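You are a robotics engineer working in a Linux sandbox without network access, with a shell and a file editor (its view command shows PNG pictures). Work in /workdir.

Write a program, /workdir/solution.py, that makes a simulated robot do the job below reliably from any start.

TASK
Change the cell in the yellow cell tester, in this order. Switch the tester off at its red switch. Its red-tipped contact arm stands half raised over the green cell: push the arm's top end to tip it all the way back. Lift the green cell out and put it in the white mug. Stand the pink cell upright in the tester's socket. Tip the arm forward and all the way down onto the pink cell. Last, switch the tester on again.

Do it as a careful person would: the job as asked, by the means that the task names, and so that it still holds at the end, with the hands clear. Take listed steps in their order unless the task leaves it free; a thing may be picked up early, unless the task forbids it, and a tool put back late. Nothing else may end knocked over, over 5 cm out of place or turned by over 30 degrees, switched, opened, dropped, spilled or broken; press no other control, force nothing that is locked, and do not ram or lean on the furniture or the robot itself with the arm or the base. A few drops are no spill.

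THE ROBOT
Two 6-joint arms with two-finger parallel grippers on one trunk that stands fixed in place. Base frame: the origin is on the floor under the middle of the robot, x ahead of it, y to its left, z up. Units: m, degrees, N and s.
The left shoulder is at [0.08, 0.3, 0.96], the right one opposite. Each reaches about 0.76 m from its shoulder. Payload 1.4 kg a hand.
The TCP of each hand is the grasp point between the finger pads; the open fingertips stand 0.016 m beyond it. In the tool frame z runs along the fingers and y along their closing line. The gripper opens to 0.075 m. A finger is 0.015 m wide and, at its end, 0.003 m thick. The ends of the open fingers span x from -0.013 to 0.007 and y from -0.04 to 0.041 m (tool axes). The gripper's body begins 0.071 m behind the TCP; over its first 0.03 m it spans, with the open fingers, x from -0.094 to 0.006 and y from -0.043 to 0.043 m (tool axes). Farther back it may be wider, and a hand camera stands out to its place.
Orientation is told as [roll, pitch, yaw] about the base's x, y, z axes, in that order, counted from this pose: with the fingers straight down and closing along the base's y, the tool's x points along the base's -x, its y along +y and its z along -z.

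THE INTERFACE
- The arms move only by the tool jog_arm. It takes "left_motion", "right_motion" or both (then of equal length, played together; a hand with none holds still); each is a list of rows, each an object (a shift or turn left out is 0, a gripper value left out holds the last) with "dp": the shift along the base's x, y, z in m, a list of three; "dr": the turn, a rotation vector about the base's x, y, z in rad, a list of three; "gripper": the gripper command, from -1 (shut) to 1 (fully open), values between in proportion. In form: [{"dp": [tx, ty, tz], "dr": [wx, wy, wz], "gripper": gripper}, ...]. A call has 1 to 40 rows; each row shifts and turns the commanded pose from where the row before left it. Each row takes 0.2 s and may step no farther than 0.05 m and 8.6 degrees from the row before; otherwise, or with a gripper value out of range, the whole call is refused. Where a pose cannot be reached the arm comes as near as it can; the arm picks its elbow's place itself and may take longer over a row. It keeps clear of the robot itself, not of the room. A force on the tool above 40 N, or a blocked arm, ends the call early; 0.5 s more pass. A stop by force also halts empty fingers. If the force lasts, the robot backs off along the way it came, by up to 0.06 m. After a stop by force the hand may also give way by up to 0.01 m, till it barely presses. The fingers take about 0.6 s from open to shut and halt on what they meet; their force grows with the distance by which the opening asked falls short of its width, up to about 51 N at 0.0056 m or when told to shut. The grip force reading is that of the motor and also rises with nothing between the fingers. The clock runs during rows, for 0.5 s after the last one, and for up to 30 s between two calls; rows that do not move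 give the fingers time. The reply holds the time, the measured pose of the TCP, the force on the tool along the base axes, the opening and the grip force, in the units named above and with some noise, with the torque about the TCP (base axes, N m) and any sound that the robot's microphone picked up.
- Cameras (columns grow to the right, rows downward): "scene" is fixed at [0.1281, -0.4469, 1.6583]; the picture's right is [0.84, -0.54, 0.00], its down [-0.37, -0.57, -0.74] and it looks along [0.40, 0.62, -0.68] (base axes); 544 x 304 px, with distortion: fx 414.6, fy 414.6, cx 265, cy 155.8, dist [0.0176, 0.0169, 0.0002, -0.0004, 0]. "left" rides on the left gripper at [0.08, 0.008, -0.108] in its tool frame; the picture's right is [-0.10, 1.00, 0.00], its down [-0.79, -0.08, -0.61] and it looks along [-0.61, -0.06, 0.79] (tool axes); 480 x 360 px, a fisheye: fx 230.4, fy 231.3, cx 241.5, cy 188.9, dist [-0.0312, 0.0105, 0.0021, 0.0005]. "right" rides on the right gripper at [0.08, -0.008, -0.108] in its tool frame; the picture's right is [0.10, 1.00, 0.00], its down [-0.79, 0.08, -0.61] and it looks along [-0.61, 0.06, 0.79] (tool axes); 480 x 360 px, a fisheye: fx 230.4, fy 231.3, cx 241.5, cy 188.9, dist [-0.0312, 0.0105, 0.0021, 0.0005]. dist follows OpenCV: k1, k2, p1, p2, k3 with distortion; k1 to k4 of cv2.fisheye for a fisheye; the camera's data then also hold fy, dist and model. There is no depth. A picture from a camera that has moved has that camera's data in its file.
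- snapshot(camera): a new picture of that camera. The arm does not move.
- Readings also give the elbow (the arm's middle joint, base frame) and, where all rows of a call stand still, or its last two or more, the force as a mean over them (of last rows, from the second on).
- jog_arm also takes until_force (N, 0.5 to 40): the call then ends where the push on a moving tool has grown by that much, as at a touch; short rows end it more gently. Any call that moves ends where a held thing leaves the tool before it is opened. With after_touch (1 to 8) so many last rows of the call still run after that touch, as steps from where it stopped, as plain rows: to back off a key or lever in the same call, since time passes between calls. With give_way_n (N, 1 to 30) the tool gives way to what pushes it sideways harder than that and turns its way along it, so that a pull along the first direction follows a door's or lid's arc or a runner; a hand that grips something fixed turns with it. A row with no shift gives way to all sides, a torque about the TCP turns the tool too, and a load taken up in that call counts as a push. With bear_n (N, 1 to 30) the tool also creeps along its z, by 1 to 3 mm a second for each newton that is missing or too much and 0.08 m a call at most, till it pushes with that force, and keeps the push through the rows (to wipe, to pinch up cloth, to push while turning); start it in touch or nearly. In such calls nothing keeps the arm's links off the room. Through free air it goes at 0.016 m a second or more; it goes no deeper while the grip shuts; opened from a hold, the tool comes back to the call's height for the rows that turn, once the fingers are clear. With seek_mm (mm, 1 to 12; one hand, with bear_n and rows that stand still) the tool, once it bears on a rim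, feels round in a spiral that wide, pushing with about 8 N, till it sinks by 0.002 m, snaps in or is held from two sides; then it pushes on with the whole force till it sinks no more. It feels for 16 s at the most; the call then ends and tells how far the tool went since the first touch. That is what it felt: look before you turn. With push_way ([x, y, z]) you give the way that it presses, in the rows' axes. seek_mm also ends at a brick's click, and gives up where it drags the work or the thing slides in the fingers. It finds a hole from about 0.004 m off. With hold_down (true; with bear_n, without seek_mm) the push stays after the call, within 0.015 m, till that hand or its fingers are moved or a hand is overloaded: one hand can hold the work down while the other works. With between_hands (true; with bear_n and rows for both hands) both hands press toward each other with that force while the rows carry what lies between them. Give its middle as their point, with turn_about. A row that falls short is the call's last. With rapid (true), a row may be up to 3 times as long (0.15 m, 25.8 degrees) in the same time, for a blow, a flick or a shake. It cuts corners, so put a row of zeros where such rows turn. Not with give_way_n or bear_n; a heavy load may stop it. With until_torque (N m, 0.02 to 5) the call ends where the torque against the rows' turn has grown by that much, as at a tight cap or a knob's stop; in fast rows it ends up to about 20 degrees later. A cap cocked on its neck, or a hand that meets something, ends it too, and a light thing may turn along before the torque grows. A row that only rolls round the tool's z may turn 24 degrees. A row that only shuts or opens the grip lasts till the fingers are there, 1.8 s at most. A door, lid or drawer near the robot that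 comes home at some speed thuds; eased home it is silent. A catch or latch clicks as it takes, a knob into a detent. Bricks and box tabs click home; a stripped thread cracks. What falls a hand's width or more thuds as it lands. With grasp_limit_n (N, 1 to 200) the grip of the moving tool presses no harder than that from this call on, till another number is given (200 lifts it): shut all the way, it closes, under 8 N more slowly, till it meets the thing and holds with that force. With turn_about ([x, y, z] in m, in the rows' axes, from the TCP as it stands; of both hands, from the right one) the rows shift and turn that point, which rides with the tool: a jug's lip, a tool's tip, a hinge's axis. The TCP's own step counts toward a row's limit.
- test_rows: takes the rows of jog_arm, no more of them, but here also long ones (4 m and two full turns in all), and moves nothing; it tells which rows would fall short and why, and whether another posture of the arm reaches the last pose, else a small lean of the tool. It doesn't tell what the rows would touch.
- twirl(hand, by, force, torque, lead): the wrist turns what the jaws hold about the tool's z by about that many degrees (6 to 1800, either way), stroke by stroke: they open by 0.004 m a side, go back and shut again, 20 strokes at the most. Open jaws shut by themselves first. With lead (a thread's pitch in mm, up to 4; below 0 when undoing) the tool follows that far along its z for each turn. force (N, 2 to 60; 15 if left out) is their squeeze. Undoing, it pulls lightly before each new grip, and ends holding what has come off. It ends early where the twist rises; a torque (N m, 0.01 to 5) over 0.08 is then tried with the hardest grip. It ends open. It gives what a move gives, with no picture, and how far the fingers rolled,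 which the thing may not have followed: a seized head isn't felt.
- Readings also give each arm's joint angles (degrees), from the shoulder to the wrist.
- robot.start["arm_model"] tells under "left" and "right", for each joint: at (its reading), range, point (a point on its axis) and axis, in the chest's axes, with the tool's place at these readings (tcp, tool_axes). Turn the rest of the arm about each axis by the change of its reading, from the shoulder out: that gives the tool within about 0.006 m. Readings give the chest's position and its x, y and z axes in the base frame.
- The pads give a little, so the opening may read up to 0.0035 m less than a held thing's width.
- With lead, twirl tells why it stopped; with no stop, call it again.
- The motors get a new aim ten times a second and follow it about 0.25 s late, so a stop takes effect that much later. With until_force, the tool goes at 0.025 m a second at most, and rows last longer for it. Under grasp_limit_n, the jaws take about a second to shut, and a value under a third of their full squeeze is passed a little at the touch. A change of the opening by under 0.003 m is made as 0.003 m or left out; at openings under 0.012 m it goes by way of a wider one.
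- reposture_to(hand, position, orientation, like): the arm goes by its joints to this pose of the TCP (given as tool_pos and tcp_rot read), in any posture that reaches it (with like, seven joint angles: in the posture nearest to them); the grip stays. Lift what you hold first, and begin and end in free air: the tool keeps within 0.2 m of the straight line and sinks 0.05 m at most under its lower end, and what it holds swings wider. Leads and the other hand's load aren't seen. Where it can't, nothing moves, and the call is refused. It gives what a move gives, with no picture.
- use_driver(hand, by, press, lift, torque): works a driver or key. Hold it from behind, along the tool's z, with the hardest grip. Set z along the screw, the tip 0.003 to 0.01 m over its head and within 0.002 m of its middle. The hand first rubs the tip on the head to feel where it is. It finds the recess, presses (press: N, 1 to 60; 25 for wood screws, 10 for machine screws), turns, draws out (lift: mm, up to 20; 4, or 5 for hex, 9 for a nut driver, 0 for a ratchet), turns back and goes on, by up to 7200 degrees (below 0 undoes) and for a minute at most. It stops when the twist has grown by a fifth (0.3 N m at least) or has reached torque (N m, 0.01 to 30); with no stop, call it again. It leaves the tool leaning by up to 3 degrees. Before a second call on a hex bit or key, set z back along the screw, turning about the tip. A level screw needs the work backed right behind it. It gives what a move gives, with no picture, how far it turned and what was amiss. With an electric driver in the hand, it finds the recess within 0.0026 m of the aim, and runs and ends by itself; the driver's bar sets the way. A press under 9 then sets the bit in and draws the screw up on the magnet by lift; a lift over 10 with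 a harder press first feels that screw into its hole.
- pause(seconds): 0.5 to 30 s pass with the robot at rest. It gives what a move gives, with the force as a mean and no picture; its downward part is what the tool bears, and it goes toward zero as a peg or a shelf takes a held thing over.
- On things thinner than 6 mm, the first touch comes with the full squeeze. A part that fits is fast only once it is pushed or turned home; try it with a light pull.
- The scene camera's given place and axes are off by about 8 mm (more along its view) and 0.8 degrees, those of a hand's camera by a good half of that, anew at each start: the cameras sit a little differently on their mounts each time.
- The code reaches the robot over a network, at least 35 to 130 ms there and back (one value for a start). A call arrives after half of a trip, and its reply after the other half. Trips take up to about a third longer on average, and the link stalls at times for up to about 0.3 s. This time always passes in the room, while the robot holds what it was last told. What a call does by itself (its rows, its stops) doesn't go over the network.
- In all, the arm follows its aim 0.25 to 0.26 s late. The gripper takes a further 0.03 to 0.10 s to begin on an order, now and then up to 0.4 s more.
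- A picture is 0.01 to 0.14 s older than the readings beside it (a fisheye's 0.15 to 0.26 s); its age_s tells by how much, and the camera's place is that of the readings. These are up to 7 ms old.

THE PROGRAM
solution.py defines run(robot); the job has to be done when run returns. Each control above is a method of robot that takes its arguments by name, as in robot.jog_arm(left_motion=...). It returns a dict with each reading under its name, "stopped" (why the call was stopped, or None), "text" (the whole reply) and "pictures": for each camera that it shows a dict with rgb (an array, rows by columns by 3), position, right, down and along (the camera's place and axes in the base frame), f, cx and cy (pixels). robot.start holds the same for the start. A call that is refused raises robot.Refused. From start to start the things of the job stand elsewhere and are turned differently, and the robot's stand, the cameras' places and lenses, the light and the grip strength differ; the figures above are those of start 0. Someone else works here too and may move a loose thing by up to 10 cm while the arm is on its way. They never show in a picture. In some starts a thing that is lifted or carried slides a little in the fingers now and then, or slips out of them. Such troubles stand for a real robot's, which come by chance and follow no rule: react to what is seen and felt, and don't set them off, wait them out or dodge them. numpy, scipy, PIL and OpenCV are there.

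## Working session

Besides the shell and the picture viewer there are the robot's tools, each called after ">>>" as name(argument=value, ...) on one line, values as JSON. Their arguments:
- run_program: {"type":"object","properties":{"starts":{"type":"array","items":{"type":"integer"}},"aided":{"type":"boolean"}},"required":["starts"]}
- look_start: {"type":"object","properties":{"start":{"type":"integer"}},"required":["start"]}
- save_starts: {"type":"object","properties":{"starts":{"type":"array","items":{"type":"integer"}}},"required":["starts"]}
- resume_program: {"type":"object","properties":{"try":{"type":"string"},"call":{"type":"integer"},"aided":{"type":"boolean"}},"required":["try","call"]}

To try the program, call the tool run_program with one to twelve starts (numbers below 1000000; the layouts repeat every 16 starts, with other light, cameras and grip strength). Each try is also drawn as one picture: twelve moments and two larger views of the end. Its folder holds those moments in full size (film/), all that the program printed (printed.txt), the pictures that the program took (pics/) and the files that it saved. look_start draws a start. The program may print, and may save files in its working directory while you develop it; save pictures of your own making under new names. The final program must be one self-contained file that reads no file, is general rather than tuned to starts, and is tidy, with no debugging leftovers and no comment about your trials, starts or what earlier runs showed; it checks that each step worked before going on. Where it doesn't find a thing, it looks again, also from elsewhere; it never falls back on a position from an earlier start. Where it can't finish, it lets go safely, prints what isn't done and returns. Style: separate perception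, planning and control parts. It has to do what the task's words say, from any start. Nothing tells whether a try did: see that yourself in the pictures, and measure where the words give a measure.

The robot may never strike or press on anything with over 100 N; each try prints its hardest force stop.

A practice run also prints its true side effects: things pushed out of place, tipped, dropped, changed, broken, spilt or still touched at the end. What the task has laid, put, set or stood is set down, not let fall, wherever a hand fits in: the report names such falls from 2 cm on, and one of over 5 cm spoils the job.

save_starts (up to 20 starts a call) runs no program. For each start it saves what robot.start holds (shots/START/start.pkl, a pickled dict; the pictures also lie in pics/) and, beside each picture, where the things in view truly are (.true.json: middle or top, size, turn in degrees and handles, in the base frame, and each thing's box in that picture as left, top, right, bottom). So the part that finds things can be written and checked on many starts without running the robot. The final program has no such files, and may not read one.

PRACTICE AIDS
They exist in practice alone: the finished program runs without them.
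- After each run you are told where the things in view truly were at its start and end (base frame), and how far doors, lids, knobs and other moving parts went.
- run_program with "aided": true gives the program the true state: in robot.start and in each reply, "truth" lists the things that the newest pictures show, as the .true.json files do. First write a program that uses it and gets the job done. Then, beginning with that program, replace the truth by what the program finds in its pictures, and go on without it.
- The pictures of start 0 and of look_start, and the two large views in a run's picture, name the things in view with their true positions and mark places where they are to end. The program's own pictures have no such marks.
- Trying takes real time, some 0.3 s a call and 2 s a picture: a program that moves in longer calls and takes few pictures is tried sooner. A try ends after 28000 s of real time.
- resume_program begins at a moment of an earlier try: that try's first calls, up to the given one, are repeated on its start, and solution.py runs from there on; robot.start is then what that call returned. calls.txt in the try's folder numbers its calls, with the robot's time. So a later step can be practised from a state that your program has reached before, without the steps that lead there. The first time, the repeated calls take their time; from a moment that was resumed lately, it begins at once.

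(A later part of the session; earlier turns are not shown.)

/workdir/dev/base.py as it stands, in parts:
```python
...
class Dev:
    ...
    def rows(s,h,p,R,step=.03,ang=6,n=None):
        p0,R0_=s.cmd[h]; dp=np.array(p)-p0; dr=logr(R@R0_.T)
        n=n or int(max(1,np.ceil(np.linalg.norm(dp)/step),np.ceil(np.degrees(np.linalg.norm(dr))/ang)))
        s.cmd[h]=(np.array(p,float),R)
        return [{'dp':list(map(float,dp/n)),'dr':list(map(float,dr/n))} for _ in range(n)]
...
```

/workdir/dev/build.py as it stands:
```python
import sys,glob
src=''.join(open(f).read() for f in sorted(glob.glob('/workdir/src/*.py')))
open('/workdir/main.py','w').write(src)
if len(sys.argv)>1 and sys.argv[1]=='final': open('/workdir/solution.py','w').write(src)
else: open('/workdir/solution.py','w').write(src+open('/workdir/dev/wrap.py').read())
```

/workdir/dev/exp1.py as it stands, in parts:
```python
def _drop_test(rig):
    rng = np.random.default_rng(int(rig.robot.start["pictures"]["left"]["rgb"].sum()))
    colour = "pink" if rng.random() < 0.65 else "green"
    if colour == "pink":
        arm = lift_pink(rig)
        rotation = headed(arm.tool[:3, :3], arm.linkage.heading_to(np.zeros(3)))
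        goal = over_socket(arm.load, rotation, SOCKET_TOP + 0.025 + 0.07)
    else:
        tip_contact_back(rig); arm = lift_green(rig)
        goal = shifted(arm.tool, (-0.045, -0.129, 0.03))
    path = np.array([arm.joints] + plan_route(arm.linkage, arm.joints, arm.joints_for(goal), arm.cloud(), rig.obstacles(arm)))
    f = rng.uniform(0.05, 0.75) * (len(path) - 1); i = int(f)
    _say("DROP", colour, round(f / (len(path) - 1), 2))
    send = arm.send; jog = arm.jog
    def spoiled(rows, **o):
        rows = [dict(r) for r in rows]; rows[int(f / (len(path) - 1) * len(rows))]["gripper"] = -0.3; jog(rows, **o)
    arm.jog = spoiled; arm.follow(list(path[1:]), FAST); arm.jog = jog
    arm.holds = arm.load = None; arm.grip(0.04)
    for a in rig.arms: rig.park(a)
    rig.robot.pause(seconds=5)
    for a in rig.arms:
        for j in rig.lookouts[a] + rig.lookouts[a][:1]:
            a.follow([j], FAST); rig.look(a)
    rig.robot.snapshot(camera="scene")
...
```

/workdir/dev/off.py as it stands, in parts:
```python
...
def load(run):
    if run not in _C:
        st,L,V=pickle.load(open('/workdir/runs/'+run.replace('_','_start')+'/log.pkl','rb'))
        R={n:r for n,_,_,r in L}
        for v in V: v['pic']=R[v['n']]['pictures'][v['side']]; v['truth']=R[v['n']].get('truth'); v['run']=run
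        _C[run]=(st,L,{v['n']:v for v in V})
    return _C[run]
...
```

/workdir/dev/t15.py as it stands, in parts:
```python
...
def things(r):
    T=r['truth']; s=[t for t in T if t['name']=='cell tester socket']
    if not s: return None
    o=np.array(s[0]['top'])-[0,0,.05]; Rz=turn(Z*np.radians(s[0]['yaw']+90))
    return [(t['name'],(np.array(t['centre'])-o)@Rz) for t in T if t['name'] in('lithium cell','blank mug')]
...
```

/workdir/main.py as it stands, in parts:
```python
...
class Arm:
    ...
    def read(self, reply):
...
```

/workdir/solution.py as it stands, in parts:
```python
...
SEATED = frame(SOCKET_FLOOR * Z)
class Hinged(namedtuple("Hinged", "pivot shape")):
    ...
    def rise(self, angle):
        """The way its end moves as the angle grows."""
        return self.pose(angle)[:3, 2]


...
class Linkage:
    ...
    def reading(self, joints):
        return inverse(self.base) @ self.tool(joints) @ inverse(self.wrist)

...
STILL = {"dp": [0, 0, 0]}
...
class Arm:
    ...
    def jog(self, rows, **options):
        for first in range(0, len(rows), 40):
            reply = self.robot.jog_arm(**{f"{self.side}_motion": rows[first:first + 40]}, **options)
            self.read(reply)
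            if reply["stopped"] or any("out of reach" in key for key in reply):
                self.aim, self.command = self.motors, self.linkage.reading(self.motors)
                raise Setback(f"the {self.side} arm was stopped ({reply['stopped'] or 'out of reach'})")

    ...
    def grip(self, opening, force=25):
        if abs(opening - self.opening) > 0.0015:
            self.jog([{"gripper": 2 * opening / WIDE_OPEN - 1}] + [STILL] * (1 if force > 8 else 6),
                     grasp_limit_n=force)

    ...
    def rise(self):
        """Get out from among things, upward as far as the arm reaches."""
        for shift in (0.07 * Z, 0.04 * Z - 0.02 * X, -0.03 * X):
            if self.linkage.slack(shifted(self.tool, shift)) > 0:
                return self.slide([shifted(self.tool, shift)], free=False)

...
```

>>> run_program(starts=[0,1,2,3,4,5,6,7], aided=true)

```text
start 0: the program ran to its end; ended at 38 s after 25 calls; force stops 0; side effects: cell is still touched; picture: runs/012_start0/film.png
truly, at the start (base frame, m): cell tester power switch middle [0.556, 0.011, 0.914], turned to 44.0 degrees (shut 0.0, open 44.0); cell tester contact arm middle [0.644, -0.03, 1.004], turned to 44.9 degrees (shut 0.0, open 100.0); lithium cell middle [0.63, -0.03, 0.943], turned 0.0 degrees; blank mug middle [0.615, -0.178, 0.907], turned 0.0 degrees; lithium cell middle [0.504, 0.202, 0.893], turned -34.0 degrees; cell tester socket top [0.63, -0.03, 0.91], turned -90.0 degrees; memory stick middle [0.556, -0.249, 0.864], turned -80.0 degrees; memory stick middle [0.537, -0.185, 0.864], turned -74.0 degrees; lithium cell middle [0.55, 0.16, 0.893], turned 0.0 degrees; brass nozzle middle [0.54, -0.5, 0.869], turned 0.0 degrees; unprogrammed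 circuit board middle [0.56, 0.48, 0.866], turned -83.0 degrees; file dock start button middle [0.674, -0.284, 0.9], slid to -0.0 (shut 0.0, open 0.004); cell charger power switch middle [0.687, 0.244, 0.905], turned to -0.0 degrees (shut 0.0, open 44.0); programming jig start button middle [0.679, 0.41, 0.9], slid to -0.0 (shut 0.0, open 0.004); pasted circuit board middle [0.56, 0.58, 0.866], turned -90.0 degrees; ball bearing middle [0.54, -0.6, 0.865], turned 0.0 degrees
truly, at the end (base frame, m): cell tester power switch middle [0.556, 0.011, 0.914], turned to 44.0 degrees (shut 0.0, open 44.0); cell tester contact arm middle [0.644, -0.03, 1.004], turned to 44.9 degrees (shut 0.0, open 100.0); lithium cell middle [0.63, -0.03, 0.943], turned 0.0 degrees; blank mug middle [0.615, -0.178, 0.907], turned 0.0 degrees; lithium cell middle [0.434, 0.253, 1.055], turned -42.0 degrees; cell tester socket top [0.63, -0.03, 0.91], turned -90.0 degrees; lithium cell middle [0.55, 0.16, 0.893], turned 0.0 degrees; memory stick middle [0.537, -0.185, 0.864], turned -74.0 degrees; memory stick middle [0.556, -0.249, 0.864], turned -80.0 degrees; cell charger power switch middle [0.687, 0.244, 0.905], turned to -0.0 degrees (shut 0.0, open 44.0); file dock start button middle [0.674, -0.284, 0.9], slid to -0.0 (shut 0.0, open 0.004); unprogrammed circuit board middle [0.56, 0.48, 0.866], turned -83.0 degrees; programming jig start button middle [0.679, 0.41, 0.9], slid to -0.0 (shut 0.0, open 0.004); cell tester middle [0.607, -0.03, 0.918], turned -90.0 degrees; brass nozzle middle [0.54, -0.5, 0.869], turned 0.0 degrees; cell charger middle [0.757, 0.2, 0.918], turned -90.0 degrees
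truly, parts that move: cell tester power switch turns from 0 (shut) to 44 (open) degrees: 44 at the start, 44 to 44 on the way, 44 at the end; cell tester contact arm turns from 0 (shut) to 100 (open) degrees: 44.9 at the start, 44.9 to 44.9 on the way, 44.9 at the end; file dock start button slides from 0 (shut) to 4 (open) mm: -0 at the start, -0 to -0 on the way, -0 at the end; cell charger power switch turns from 0 (shut) to 44 (open) degrees: -0 at the start, -0 to -0 on the way, -0 at the end; programming jig start button slides from 0 (shut) to 4 (open) mm: -0 at the start, -0 to -0 on the way, -0 at the end; electronics bench second drawer slides from 0 (shut) to 340 (open) mm: 0 at the start, 0 to 0 on the way, 0 at the end; cell charger left contact arm turns from 0 (shut) to 100 (open) degrees: 100 at the start, 100 to 100 on the way, 100 at the end
Stopped, as the pink cell is not found. Not done: drop test

start 1: the program ran to its end; ended at 96 s after 52 calls; force stops 0; side effects: none; picture: runs/012_start1/film.png
truly, at the start (base frame, m): cell tester power switch middle [0.556, 0.011, 0.914], turned to 44.0 degrees (shut 0.0, open 44.0); cell tester contact arm middle [0.644, -0.03, 1.004], turned to 44.9 degrees (shut 0.0, open 100.0); lithium cell middle [0.63, -0.03, 0.943], turned 0.0 degrees; blank mug middle [0.615, -0.178, 0.907], turned 0.0 degrees; lithium cell middle [0.598, 0.102, 0.893], turned 88.0 degrees; cell tester socket top [0.63, -0.03, 0.91], turned -90.0 degrees; memory stick middle [0.556, -0.249, 0.864], turned -80.0 degrees; memory stick middle [0.537, -0.185, 0.864], turned -74.0 degrees; lithium cell middle [0.55, 0.16, 0.893], turned 0.0 degrees; brass nozzle middle [0.54, -0.5, 0.869], turned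 0.0 degrees; unprogrammed circuit board middle [0.56, 0.48, 0.866], turned -83.0 degrees; file dock start button middle [0.674, -0.284, 0.9], slid to -0.0 (shut 0.0, open 0.004); cell charger power switch middle [0.687, 0.244, 0.905], turned to -0.0 degrees (shut 0.0, open 44.0); programming jig start button middle [0.679, 0.41, 0.9], slid to -0.0 (shut 0.0, open 0.004); pasted circuit board middle [0.56, 0.58, 0.866], turned -90.0 degrees; ball bearing middle [0.54, -0.6, 0.865], turned 0.0 degrees
truly, at the end (base frame, m): cell tester power switch middle [0.556, 0.011, 0.914], turned to 44.0 degrees (shut 0.0, open 44.0); cell tester contact arm middle [0.671, -0.03, 1.013], turned to 100.0 degrees (shut 0.0, open 100.0); blank mug middle [0.614, -0.178, 0.907], turned 0.0 degrees; lithium cell middle [0.598, 0.102, 0.893], turned 88.0 degrees; cell tester socket top [0.63, -0.03, 0.91], turned -90.0 degrees; lithium cell middle [0.55, 0.16, 0.893], turned 0.0 degrees; memory stick middle [0.556, -0.249, 0.864], turned -80.0 degrees; memory stick middle [0.537, -0.185, 0.864], turned -74.0 degrees; file dock start button middle [0.674, -0.284, 0.9], slid to -0.0 (shut 0.0, open 0.004); cell charger power switch middle [0.687, 0.244, 0.905], turned to -0.0 degrees (shut 0.0, open 44.0); cell tester middle [0.607, -0.03, 0.918], turned -90.0 degrees; brass nozzle middle [0.54, -0.5, 0.869], turned 0.0 degrees; unprogrammed circuit board middle [0.56, 0.48, 0.866], turned -83.0 degrees; programming jig start button middle [0.679, 0.41, 0.9], slid to -0.0 (shut 0.0, open 0.004); cell charger middle [0.757, 0.2, 0.918], turned -90.0 degrees; cell charger left contact arm middle [0.828, 0.245, 1.014], turned to 100.0 degrees (shut 0.0, open 100.0)
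truly, parts that move: cell tester power switch turns from 0 (shut) to 44 (open) degrees: 44 at the start, 44 to 44 on the way, 44 at the end; cell tester contact arm turns from 0 (shut) to 100 (open) degrees: 44.9 at the start, 44.9 to 100 on the way, 100 at the end; file dock start button slides from 0 (shut) to 4 (open) mm: -0 at the start, -0 to -0 on the way, -0 at the end; cell charger power switch turns from 0 (shut) to 44 (open) degrees: -0 at the start, -0 to -0 on the way, -0 at the end; programming jig start button slides from 0 (shut) to 4 (open) mm: -0 at the start, -0 to -0 on the way, -0 at the end; electronics bench second drawer slides from 0 (shut) to 340 (open) mm: 0 at the start, 0 to 0 on the way, 0 at the end; cell charger right contact arm turns from 0 (shut) to 100 (open) degrees: 100 at the start, 100 to 100 on the way, 100 at the end; cell charger left contact arm turns from 0 (shut) to 100 (open) degrees: 100 at the start, 100 to 100 on the way, 100 at the end

start 2: the program ran to its end; ended at 51 s after 40 calls; force stops 0; side effects: cell is still touched; picture: runs/012_start2/film.png
truly, at the start (base frame, m): cell tester power switch middle [0.556, 0.011, 0.914], turned to 44.0 degrees (shut 0.0, open 44.0); cell tester contact arm middle [0.644, -0.03, 1.004], turned to 44.9 degrees (shut 0.0, open 100.0); lithium cell middle [0.63, -0.03, 0.943], turned 0.0 degrees; blank mug middle [0.615, -0.178, 0.907], turned 0.0 degrees; lithium cell middle [0.507, 0.056, 0.893], turned -45.0 degrees; cell tester socket top [0.63, -0.03, 0.91], turned -90.0 degrees; memory stick middle [0.556, -0.249, 0.864], turned -80.0 degrees; memory stick middle [0.537, -0.185, 0.864], turned -74.0 degrees; lithium cell middle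 [0.55, 0.16, 0.893], turned 0.0 degrees; unprogrammed circuit board middle [0.56, 0.48, 0.866], turned -83.0 degrees; brass nozzle middle [0.54, -0.5, 0.869], turned 0.0 degrees; cell charger power switch middle [0.687, 0.244, 0.905], turned to -0.0 degrees (shut 0.0, open 44.0); programming jig start button middle [0.679, 0.41, 0.9], slid to -0.0 (shut 0.0, open 0.004); pasted circuit board middle [0.56, 0.58, 0.866], turned -90.0 degrees; ball bearing middle [0.54, -0.6, 0.865], turned 0.0 degrees; cell tester middle [0.607, -0.03, 0.918], turned -90.0 degrees
truly, at the end (base frame, m): cell tester power switch middle [0.556, 0.011, 0.914], turned to 44.0 degrees (shut 0.0, open 44.0); cell tester contact arm middle [0.644, -0.03, 1.004], turned to 44.9 degrees (shut 0.0, open 100.0); lithium cell middle [0.63, -0.03, 0.943], turned 0.0 degrees; blank mug middle [0.615, -0.178, 0.907], turned 0.0 degrees; lithium cell middle [0.429, -0.252, 1.049], turned -59.0 degrees; cell tester socket top [0.63, -0.03, 0.91], turned -90.0 degrees; lithium cell middle [0.55, 0.16, 0.893], turned 0.0 degrees; memory stick middle [0.556, -0.249, 0.864], turned -80.0 degrees; memory stick middle [0.537, -0.185, 0.864], turned -74.0 degrees; file dock start button middle [0.674, -0.284, 0.9], slid to -0.0 (shut 0.0, open 0.004); cell charger power switch middle [0.687, 0.244, 0.905], turned to -0.0 degrees (shut 0.0, open 44.0); cell tester middle [0.607, -0.03, 0.918], turned -90.0 degrees; brass nozzle middle [0.54, -0.5, 0.869], turned 0.0 degrees; programming jig start button middle [0.679, 0.41, 0.9], slid to -0.0 (shut 0.0, open 0.004); unprogrammed circuit board middle [0.56, 0.48, 0.866], turned -83.0 degrees; cell charger middle [0.757, 0.2, 0.918], turned -90.0 degrees
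truly, parts that move: cell tester power switch turns from 0 (shut) to 44 (open) degrees: 44 at the start, 44 to 44 on the way, 44 at the end; cell tester contact arm turns from 0 (shut) to 100 (open) degrees: 44.9 at the start, 44.9 to 44.9 on the way, 44.9 at the end; cell charger power switch turns from 0 (shut) to 44 (open) degrees: -0 at the start, -0 to -0 on the way, -0 at the end; programming jig start button slides from 0 (shut) to 4 (open) mm: -0 at the start, -0 to -0 on the way, -0 at the end; cell charger left contact arm turns from 0 (shut) to 100 (open) degrees: 100 at the start, 100 to 100 on the way, 100 at the end; file dock start button slides from 0 (shut) to 4 (open) mm: -0 at the start, -0 to -0 on the way, -0 at the end; electronics bench second drawer slides from 0 (shut) to 340 (open) mm: 0 at the start, 0 to 0 on the way, 0 at the end; cell charger right contact arm turns from 0 (shut) to 100 (open) degrees: 100 at the start, 100 to 100 on the way, 100 at the end
Stopped, as the pink cell is not found. Not done: drop test

start 3: the program ran to its end; ended at 38 s after 26 calls; force stops 0; side effects: cell is still touched; picture: runs/012_start3/film.png
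truly, at the start (base frame, m): cell tester power switch middle [0.556, 0.011, 0.914], turned to 44.0 degrees (shut 0.0, open 44.0); cell tester contact arm middle [0.644, -0.03, 1.004], turned to 44.9 degrees (shut 0.0, open 100.0); lithium cell middle [0.63, -0.03, 0.943], turned 0.0 degrees; blank mug middle [0.615, -0.178, 0.907], turned 0.0 degrees; lithium cell middle [0.607, 0.082, 0.893], turned 119.0 degrees; cell tester socket top [0.63, -0.03, 0.91], turned -90.0 degrees; memory stick middle [0.556, -0.249, 0.864], turned -80.0 degrees; memory stick middle [0.537, -0.185, 0.864], turned -74.0 degrees; lithium cell middle [0.55, 0.16, 0.893], turned 0.0 degrees; brass nozzle middle [0.54, -0.5, 0.869], turned 0.0 degrees; unprogrammed circuit board middle [0.56, 0.48, 0.866], turned -83.0 degrees; file dock start button middle [0.674, -0.284, 0.9], slid to -0.0 (shut 0.0, open 0.004); cell charger power switch middle [0.687, 0.244, 0.905], turned to -0.0 degrees (shut 0.0, open 44.0); pasted circuit board middle [0.56, 0.58, 0.866], turned -90.0 degrees; ball bearing middle [0.54, -0.6, 0.865], turned 0.0 degrees; cell tester middle [0.607, -0.03, 0.918], turned -90.0 degrees
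truly, at the end (base frame, m): cell tester power switch middle [0.556, 0.011, 0.914], turned to 44.0 degrees (shut 0.0, open 44.0); cell tester contact arm middle [0.644, -0.03, 1.004], turned to 44.9 degrees (shut 0.0, open 100.0); lithium cell middle [0.63, -0.03, 0.943], turned 0.0 degrees; blank mug middle [0.615, -0.178, 0.907], turned 0.0 degrees; lithium cell middle [0.432, 0.251, 1.065], turned 121.0 degrees; cell tester socket top [0.63, -0.03, 0.91], turned -90.0 degrees; lithium cell middle [0.55, 0.16, 0.893], turned 0.0 degrees; memory stick middle [0.556, -0.249, 0.864], turned -80.0 degrees; memory stick middle [0.537, -0.185, 0.864], turned -74.0 degrees; file dock start button middle [0.674, -0.284, 0.9], slid to -0.0 (shut 0.0, open 0.004); cell charger power switch middle [0.687, 0.244, 0.905], turned to -0.0 degrees (shut 0.0, open 44.0); cell tester middle [0.607, -0.03, 0.918], turned -90.0 degrees; brass nozzle middle [0.54, -0.5, 0.869], turned 0.0 degrees; unprogrammed circuit board middle [0.56, 0.48, 0.866], turned -83.0 degrees; programming jig start button middle [0.679, 0.41, 0.9], slid to -0.0 (shut 0.0, open 0.004); cell charger middle [0.757, 0.2, 0.918], turned -90.0 degrees
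truly, parts that move: cell tester power switch turns from 0 (shut) to 44 (open) degrees: 44 at the start, 44 to 44 on the way, 44 at the end; cell tester contact arm turns from 0 (shut) to 100 (open) degrees: 44.9 at the start, 44.9 to 44.9 on the way, 44.9 at the end; file dock start button slides from 0 (shut) to 4 (open) mm: -0 at the start, -0 to -0 on the way, -0 at the end; cell charger power switch turns from 0 (shut) to 44 (open) degrees: -0 at the start, -0 to -0 on the way, -0 at the end; programming jig start button slides from 0 (shut) to 4 (open) mm: -0 at the start, -0 to -0 on the way, -0 at the end; electronics bench second drawer slides from 0 (shut) to 340 (open) mm: 0 at the start, 0 to 0 on the way, 0 at the end; cell charger right contact arm turns from 0 (shut) to 100 (open) degrees: 100 at the start, 100 to 100 on the way, 100 at the end; cell charger left contact arm turns from 0 (shut) to 100 (open) degrees: 100 at the start, 100 to 100 on the way, 100 at the end
Stopped, as the pink cell is not found. Not done: drop test

start 4: the program ran to its end; ended at 38 s after 27 calls; force stops 0; side effects: cell is still touched; picture: runs/012_start4/film.png
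truly, at the start (base frame, m): cell tester power switch middle [0.556, 0.011, 0.914], turned to 44.0 degrees (shut 0.0, open 44.0); cell tester contact arm middle [0.644, -0.03, 1.004], turned to 44.9 degrees (shut 0.0, open 100.0); lithium cell middle [0.63, -0.03, 0.943], turned 0.0 degrees; blank mug middle [0.615, -0.178, 0.907], turned 0.0 degrees; lithium cell middle [0.512, 0.211, 0.893], turned 141.0 degrees; cell tester socket top [0.63, -0.03, 0.91], turned -90.0 degrees; memory stick middle [0.556, -0.249, 0.864], turned -80.0 degrees; memory stick middle [0.537, -0.185, 0.864], turned -74.0 degrees; lithium cell middle [0.55, 0.16, 0.893], turned 0.0 degrees; brass nozzle middle [0.54, -0.5, 0.869], turned 0.0 degrees; unprogrammed circuit board middle [0.56, 0.48, 0.866], turned -83.0 degrees; cell charger power switch middle [0.687, 0.244, 0.905], turned to -0.0 degrees (shut 0.0, open 44.0); programming jig start button middle [0.679, 0.41, 0.9], slid to -0.0 (shut 0.0, open 0.004); pasted circuit board middle [0.56, 0.58, 0.866], turned -90.0 degrees; ball bearing middle [0.54, -0.6, 0.865], turned 0.0 degrees; cell tester middle [0.607, -0.03, 0.918], turned -90.0 degrees
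truly, at the end (base frame, m): cell tester power switch middle [0.556, 0.011, 0.914], turned to 44.0 degrees (shut 0.0, open 44.0); cell tester contact arm middle [0.644, -0.03, 1.004], turned to 44.9 degrees (shut 0.0, open 100.0); lithium cell middle [0.63, -0.03, 0.943], turned 0.0 degrees; blank mug middle [0.615, -0.178, 0.907], turned 0.0 degrees; lithium cell middle [0.43, 0.25, 1.061], turned 133.0 degrees; cell tester socket top [0.63, -0.03, 0.91], turned -90.0 degrees; lithium cell middle [0.55, 0.16, 0.893], turned 0.0 degrees; memory stick middle [0.537, -0.185, 0.864], turned -74.0 degrees; memory stick middle [0.556, -0.249, 0.864], turned -80.0 degrees; cell charger power switch middle [0.687, 0.244, 0.905], turned to -0.0 degrees (shut 0.0, open 44.0); file dock start button middle [0.674, -0.284, 0.9], slid to -0.0 (shut 0.0, open 0.004); unprogrammed circuit board middle [0.56, 0.48, 0.866], turned -83.0 degrees; programming jig start button middle [0.679, 0.41, 0.9], slid to -0.0 (shut 0.0, open 0.004); cell tester middle [0.607, -0.03, 0.918], turned -90.0 degrees; brass nozzle middle [0.54, -0.5, 0.869], turned 0.0 degrees; cell charger middle [0.757, 0.2, 0.918], turned -90.0 degrees
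truly, parts that move: cell tester power switch turns from 0 (shut) to 44 (open) degrees: 44 at the start, 44 to 44 on the way, 44 at the end; cell tester contact arm turns from 0 (shut) to 100 (open) degrees: 44.9 at the start, 44.9 to 44.9 on the way, 44.9 at the end; cell charger power switch turns from 0 (shut) to 44 (open) degrees: -0 at the start, -0 to -0 on the way, -0 at the end; programming jig start button slides from 0 (shut) to 4 (open) mm: -0 at the start, -0 to -0 on the way, -0 at the end; cell charger left contact arm turns from 0 (shut) to 100 (open) degrees: 100 at the start, 100 to 100 on the way, 100 at the end; file dock start button slides from 0 (shut) to 4 (open) mm: -0 at the start, -0 to -0 on the way, -0 at the end; electronics bench second drawer slides from 0 (shut) to 340 (open) mm: 0 at the start, 0 to 0 on the way, 0 at the end
Stopped, as the pink cell is not found. Not done: drop test

start 5: the program ran to its end; ended at 101 s after 53 calls; force stops 0; side effects: none; picture: runs/012_start5/film.png
truly, at the start (base frame, m): cell tester power switch middle [0.556, 0.011, 0.914], turned to 44.0 degrees (shut 0.0, open 44.0); cell tester contact arm middle [0.644, -0.03, 1.004], turned to 44.9 degrees (shut 0.0, open 100.0); lithium cell middle [0.63, -0.03, 0.943], turned 0.0 degrees; blank mug middle [0.615, -0.178, 0.907], turned 0.0 degrees; lithium cell middle [0.596, 0.26, 0.893], turned 113.0 degrees; cell tester socket top [0.63, -0.03, 0.91], turned -90.0 degrees; memory stick middle [0.556, -0.249, 0.864], turned -80.0 degrees; memory stick middle [0.537, -0.185, 0.864], turned -74.0 degrees; lithium cell middle [0.55, 0.16, 0.893], turned 0.0 degrees; unprogrammed circuit board middle [0.56, 0.48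, 0.866], turned -83.0 degrees; brass nozzle middle [0.54, -0.5, 0.869], turned 0.0 degrees; file dock start button middle [0.674, -0.284, 0.9], slid to -0.0 (shut 0.0, open 0.004); cell charger power switch middle [0.687, 0.244, 0.905], turned to -0.0 degrees (shut 0.0, open 44.0); programming jig start button middle [0.679, 0.41, 0.9], slid to -0.0 (shut 0.0, open 0.004); pasted circuit board middle [0.56, 0.58, 0.866], turned -90.0 degrees; ball bearing middle [0.54, -0.6, 0.865], turned 0.0 degrees
truly, at the end (base frame, m): cell tester power switch middle [0.556, 0.011, 0.914], turned to 44.0 degrees (shut 0.0, open 44.0); cell tester contact arm middle [0.671, -0.03, 1.013], turned to 100.0 degrees (shut 0.0, open 100.0); lithium cell middle [0.613, -0.055, 0.919], turned 32.0 degrees; blank mug middle [0.615, -0.178, 0.907], turned 0.0 degrees; lithium cell middle [0.596, 0.26, 0.893], turned 113.0 degrees; cell tester socket top [0.63, -0.03, 0.91], turned -90.0 degrees; lithium cell middle [0.55, 0.16, 0.893], turned 0.0 degrees; memory stick middle [0.537, -0.185, 0.864], turned -74.0 degrees; memory stick middle [0.556, -0.249, 0.864], turned -80.0 degrees; cell charger power switch middle [0.687, 0.244, 0.905], turned to -0.0 degrees (shut 0.0, open 44.0); file dock start button middle [0.674, -0.284, 0.9], slid to -0.0 (shut 0.0, open 0.004); unprogrammed circuit board middle [0.56, 0.48, 0.866], turned -83.0 degrees; programming jig start button middle [0.679, 0.41, 0.9], slid to -0.0 (shut 0.0, open 0.004); cell tester middle [0.607, -0.03, 0.918], turned -90.0 degrees; brass nozzle middle [0.54, -0.5, 0.869], turned 0.0 degrees; cell charger middle [0.757, 0.2, 0.918], turned -90.0 degrees
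truly, parts that move: cell tester power switch turns from 0 (shut) to 44 (open) degrees: 44 at the start, 44 to 44 on the way, 44 at the end; cell tester contact arm turns from 0 (shut) to 100 (open) degrees: 44.9 at the start, 44.9 to 100 on the way, 100 at the end; file dock start button slides from 0 (shut) to 4 (open) mm: -0 at the start, -0 to -0 on the way, -0 at the end; cell charger power switch turns from 0 (shut) to 44 (open) degrees: -0 at the start, -0 to -0 on the way, -0 at the end; programming jig start button slides from 0 (shut) to 4 (open) mm: -0 at the start, -0 to -0 on the way, -0 at the end; electronics bench second drawer slides from 0 (shut) to 340 (open) mm: 0 at the start, 0 to 0 on the way, 0 at the end; cell charger right contact arm turns from 0 (shut) to 100 (open) degrees: 100 at the start, 100 to 100 on the way, 100 at the end; cell charger left contact arm turns from 0 (shut) to 100 (open) degrees: 100 at the start, 100 to 100 on the way, 100 at the end

start 6: the program ran to its end; ended at 39 s after 27 calls; force stops 0; side effects: cell is still touched; picture: runs/012_start6/film.png
truly, at the start (base frame, m): cell tester power switch middle [0.556, 0.011, 0.914], turned to 44.0 degrees (shut 0.0, open 44.0); cell tester contact arm middle [0.644, -0.03, 1.004], turned to 44.9 degrees (shut 0.0, open 100.0); lithium cell middle [0.63, -0.03, 0.943], turned 0.0 degrees; blank mug middle [0.615, -0.178, 0.907], turned 0.0 degrees; lithium cell middle [0.488, 0.051, 0.893], turned 90.0 degrees; cell tester socket top [0.63, -0.03, 0.91], turned -90.0 degrees; memory stick middle [0.556, -0.249, 0.864], turned -80.0 degrees; memory stick middle [0.537, -0.185, 0.864], turned -74.0 degrees; lithium cell middle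 [0.55, 0.16, 0.893], turned 0.0 degrees; unprogrammed circuit board middle [0.56, 0.48, 0.866], turned -83.0 degrees; brass nozzle middle [0.54, -0.5, 0.869], turned 0.0 degrees; file dock start button middle [0.674, -0.284, 0.9], slid to -0.0 (shut 0.0, open 0.004); cell charger power switch middle [0.687, 0.244, 0.905], turned to -0.0 degrees (shut 0.0, open 44.0); programming jig start button middle [0.679, 0.41, 0.9], slid to -0.0 (shut 0.0, open 0.004); pasted circuit board middle [0.56, 0.58, 0.866], turned -90.0 degrees; ball bearing middle [0.54, -0.6, 0.865], turned 0.0 degrees
truly, at the end (base frame, m): cell tester power switch middle [0.556, 0.011, 0.914], turned to 44.0 degrees (shut 0.0, open 44.0); cell tester contact arm middle [0.644, -0.03, 1.004], turned to 44.9 degrees (shut 0.0, open 100.0); lithium cell middle [0.63, -0.03, 0.943], turned 0.0 degrees; blank mug middle [0.615, -0.178, 0.907], turned 0.0 degrees; lithium cell middle [0.433, -0.252, 1.066], turned 75.0 degrees; cell tester socket top [0.63, -0.03, 0.91], turned -90.0 degrees; lithium cell middle [0.55, 0.16, 0.893], turned 0.0 degrees; memory stick middle [0.556, -0.249, 0.864], turned -80.0 degrees; memory stick middle [0.537, -0.185, 0.864], turned -74.0 degrees; file dock start button middle [0.674, -0.284, 0.9], slid to -0.0 (shut 0.0, open 0.004); cell charger power switch middle [0.687, 0.244, 0.905], turned to -0.0 degrees (shut 0.0, open 44.0); unprogrammed circuit board middle [0.56, 0.48, 0.866], turned -83.0 degrees; cell tester middle [0.607, -0.03, 0.918], turned -90.0 degrees; programming jig start button middle [0.679, 0.41, 0.9], slid to -0.0 (shut 0.0, open 0.004); brass nozzle middle [0.54, -0.5, 0.869], turned 0.0 degrees; cell charger middle [0.757, 0.2, 0.918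], turned -90.0 degrees
truly, parts that move: cell tester power switch turns from 0 (shut) to 44 (open) degrees: 44 at the start, 44 to 44 on the way, 44 at the end; cell tester contact arm turns from 0 (shut) to 100 (open) degrees: 44.9 at the start, 44.9 to 44.9 on the way, 44.9 at the end; file dock start button slides from 0 (shut) to 4 (open) mm: -0 at the start, -0 to -0 on the way, -0 at the end; cell charger power switch turns from 0 (shut) to 44 (open) degrees: -0 at the start, -0 to -0 on the way, -0 at the end; programming jig start button slides from 0 (shut) to 4 (open) mm: -0 at the start, -0 to -0 on the way, -0 at the end; electronics bench second drawer slides from 0 (shut) to 340 (open) mm: 0 at the start, 0 to 0 on the way, 0 at the end; cell charger right contact arm turns from 0 (shut) to 100 (open) degrees: 100 at the start, 100 to 100 on the way, 100 at the end
Stopped, as the pink cell is not found. Not done: drop test

start 7: the program ran to its end; ended at 35 s after 24 calls; force stops 0; side effects: cell is still touched; picture: runs/012_start7/film.png
truly, at the start (base frame, m): cell tester power switch middle [0.556, 0.061, 0.914], turned to 44.0 degrees (shut 0.0, open 44.0); cell tester contact arm middle [0.644, 0.02, 1.004], turned to 44.9 degrees (shut 0.0, open 100.0); lithium cell middle [0.63, 0.02, 0.943], turned 0.0 degrees; blank mug middle [0.615, -0.128, 0.907], turned 0.0 degrees; lithium cell middle [0.578, 0.143, 0.893], turned 174.0 degrees; cell tester socket top [0.63, 0.02, 0.91], turned -90.0 degrees; lithium cell middle [0.55, 0.21, 0.893], turned 0.0 degrees; memory stick middle [0.556, -0.199, 0.864], turned -80.0 degrees; memory stick middle [0.537, -0.135, 0.864], turned -74.0 degrees; unprogrammed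 circuit board middle [0.56, 0.53, 0.866], turned -83.0 degrees; cell charger power switch middle [0.687, 0.294, 0.905], turned to -0.0 degrees (shut 0.0, open 44.0); ball bearing middle [0.54, -0.55, 0.865], turned 0.0 degrees; programming jig start button middle [0.679, 0.46, 0.9], slid to -0.0 (shut 0.0, open 0.004); cell tester middle [0.607, 0.02, 0.918], turned -90.0 degrees; electronics bench second drawer middle [0.642, 0.07, 0.746], slid to 0.0 (shut 0.0, open 0.34); pasted circuit board middle [0.56, 0.63, 0.866], turned -90.0 degrees
truly, at the end (base frame, m): cell tester power switch middle [0.556, 0.061, 0.914], turned to 44.0 degrees (shut 0.0, open 44.0); cell tester contact arm middle [0.644, 0.02, 1.004], turned to 44.9 degrees (shut 0.0, open 100.0); lithium cell middle [0.63, 0.02, 0.943], turned 0.0 degrees; blank mug middle [0.615, -0.128, 0.907], turned 0.0 degrees; lithium cell middle [0.433, 0.255, 1.064], turned 173.0 degrees; cell tester socket top [0.63, 0.02, 0.91], turned -90.0 degrees; lithium cell middle [0.55, 0.21, 0.893], turned 0.0 degrees; memory stick middle [0.556, -0.199, 0.864], turned -80.0 degrees; memory stick middle [0.537, -0.135, 0.864], turned -74.0 degrees; cell charger power switch middle [0.687, 0.294, 0.905], turned to -0.0 degrees (shut 0.0, open 44.0); file dock start button middle [0.674, -0.234, 0.9], slid to -0.0 (shut 0.0, open 0.004); brass nozzle middle [0.54, -0.45, 0.869], turned 0.0 degrees; cell tester middle [0.607, 0.02, 0.918], turned -90.0 degrees; programming jig start button middle [0.679, 0.46, 0.9], slid to -0.0 (shut 0.0, open 0.004); unprogrammed circuit board middle [0.56, 0.53, 0.866], turned -83.0 degrees; cell charger middle [0.757, 0.25, 0.918], turned -90.0 degrees
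truly, parts that move: cell tester power switch turns from 0 (shut) to 44 (open) degrees: 44 at the start, 44 to 44 on the way, 44 at the end; cell tester contact arm turns from 0 (shut) to 100 (open) degrees: 44.9 at the start, 44.9 to 44.9 on the way, 44.9 at the end; cell charger power switch turns from 0 (shut) to 44 (open) degrees: -0 at the start, -0 to -0 on the way, -0 at the end; programming jig start button slides from 0 (shut) to 4 (open) mm: -0 at the start, -0 to -0 on the way, -0 at the end; electronics bench second drawer slides from 0 (shut) to 340 (open) mm: 0 at the start, 0 to 0 on the way, 0 at the end; electronics bench third drawer slides from 0 (shut) to 340 (open) mm: 0 at the start, 0 to 0 on the way, 0 at the end; cell charger left contact arm turns from 0 (shut) to 100 (open) degrees: 100 at the start, 100 to 100 on the way, 100 at the end; file dock start button slides from 0 (shut) to 4 (open) mm: -0 at the start, -0 to -0 on the way, -0 at the end
Stopped, as the pink cell is not found. Not done: drop test
```

```bash
cd /workdir && grep -h -m1 SETBACK runs/012*/trace.txt; grep -h "DROP\|SOUND\|STOPPED" runs/012_start[15]/trace.txt | cut -c1-200; python3 - <<'EOF'
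exec(open('dev/off.py').read())
for run in ('012_1','012_5'):
    st,L,V=load(run)
    for n,name,k,r in L[-22:]:
        c=[t for t in r.get('truth',[]) if t['name']=='lithium cell' and t['centre'][1]<0.05]
        if name!='snapshot' and c: print(run,n,r['time'],c[0]['centre'],c[0]['tilt'],c[0]['yaw'])
    print([n for n in V][-10:])
EOF
```

```text
[15] SETBACK a pose is out of the left arm's reach
[17] SETBACK a pose is out of the right arm's reach
[16] SETBACK a pose is out of the left arm's reach
[17] SETBACK a pose is out of the left arm's reach
[17] SETBACK a pose is out of the right arm's reach
[14] SETBACK a pose is out of the left arm's reach
[27] DROP green 0.61
[28] DROP green 0.28
012_1 31 67.7 [0.613, -0.157, 0.873] 90 73.0
012_1 32 68.6 [0.613, -0.157, 0.873] 90 73.0
012_1 34 70.7 [0.613, -0.157, 0.873] 90 73.0
012_1 36 74.0 [0.613, -0.157, 0.873] 90 73.0
012_1 38 78.3 [0.613, -0.157, 0.873] 90 73.0
012_1 40 82.0 [0.613, -0.157, 0.873] 90 73.0
012_1 42 83.0 [0.613, -0.157, 0.873] 90 73.0
012_1 44 85.1 [0.613, -0.157, 0.873] 90 73.0
012_1 46 88.3 [0.613, -0.157, 0.873] 90 73.0
012_1 48 92.6 [0.613, -0.157, 0.873] 90 73.0
012_1 50 96.2 [0.613, -0.157, 0.873] 90 73.0
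[33, 35, 37, 39, 41, 43, 45, 47, 49, 51]
012_5 32 71.2 [0.613, -0.055, 0.919] 90 32.0
012_5 33 72.1 [0.613, -0.055, 0.919] 90 32.0
012_5 35 74.3 [0.613, -0.055, 0.919] 90 32.0
012_5 37 77.6 [0.613, -0.055, 0.919] 90 32.0
012_5 39 81.9 [0.613, -0.055, 0.919] 90 32.0
012_5 41 85.6 [0.613, -0.055, 0.919] 90 32.0
012_5 43 86.7 [0.613, -0.055, 0.919] 90 32.0
012_5 45 88.8 [0.613, -0.055, 0.919] 90 32.0
012_5 47 92.2 [0.613, -0.055, 0.919] 90 32.0
012_5 49 96.6 [0.613, -0.055, 0.919] 90 32.0
012_5 51 100.4 [0.613, -0.055, 0.919] 90 32.0
[34, 36, 38, 40, 42, 44, 46, 48, 50, 52]
```

```bash
cd /workdir && python3 - <<'EOF'
s=open('dev/exp1.py').read()
s=s.replace('"pink" if rng.random() < 0.65 else "green"','"pink"').replace('SOCKET_TOP + 0.025 + 0.07)','SOCKET_TOP + 0.025); rig.bench.things.pop("green"); rig.bench.contact = 100')
s=s.replace('rng.uniform(0.05, 0.75)','rng.uniform(0.05, 0.6)')
s=s.replace('''rows[int(f / (len(path) - 1) * len(rows))]["gripper"] = -0.3; jog(rows, **o)''','''k = int(f / (len(path) - 1) * len(rows)); rows[k]["gripper"] = -0.3; jog(rows[:k + 2] + [STILL] * 2, **o); arm.aim, arm.command = arm.motors, arm.linkage.reading(arm.motors)''')
s=s.replace('arm.grip(0.04)','arm.grip(0.04); rig.bench.contact = 45; rig.bench.things["green"] = SEATED; arm.rise()')
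s+='TRIES = 1\n'
open('dev/exp1.py','w').write(s)
EOF
python3 dev/build.py && cat dev/exp1.py >> solution.py
```

```text
(no output)
```

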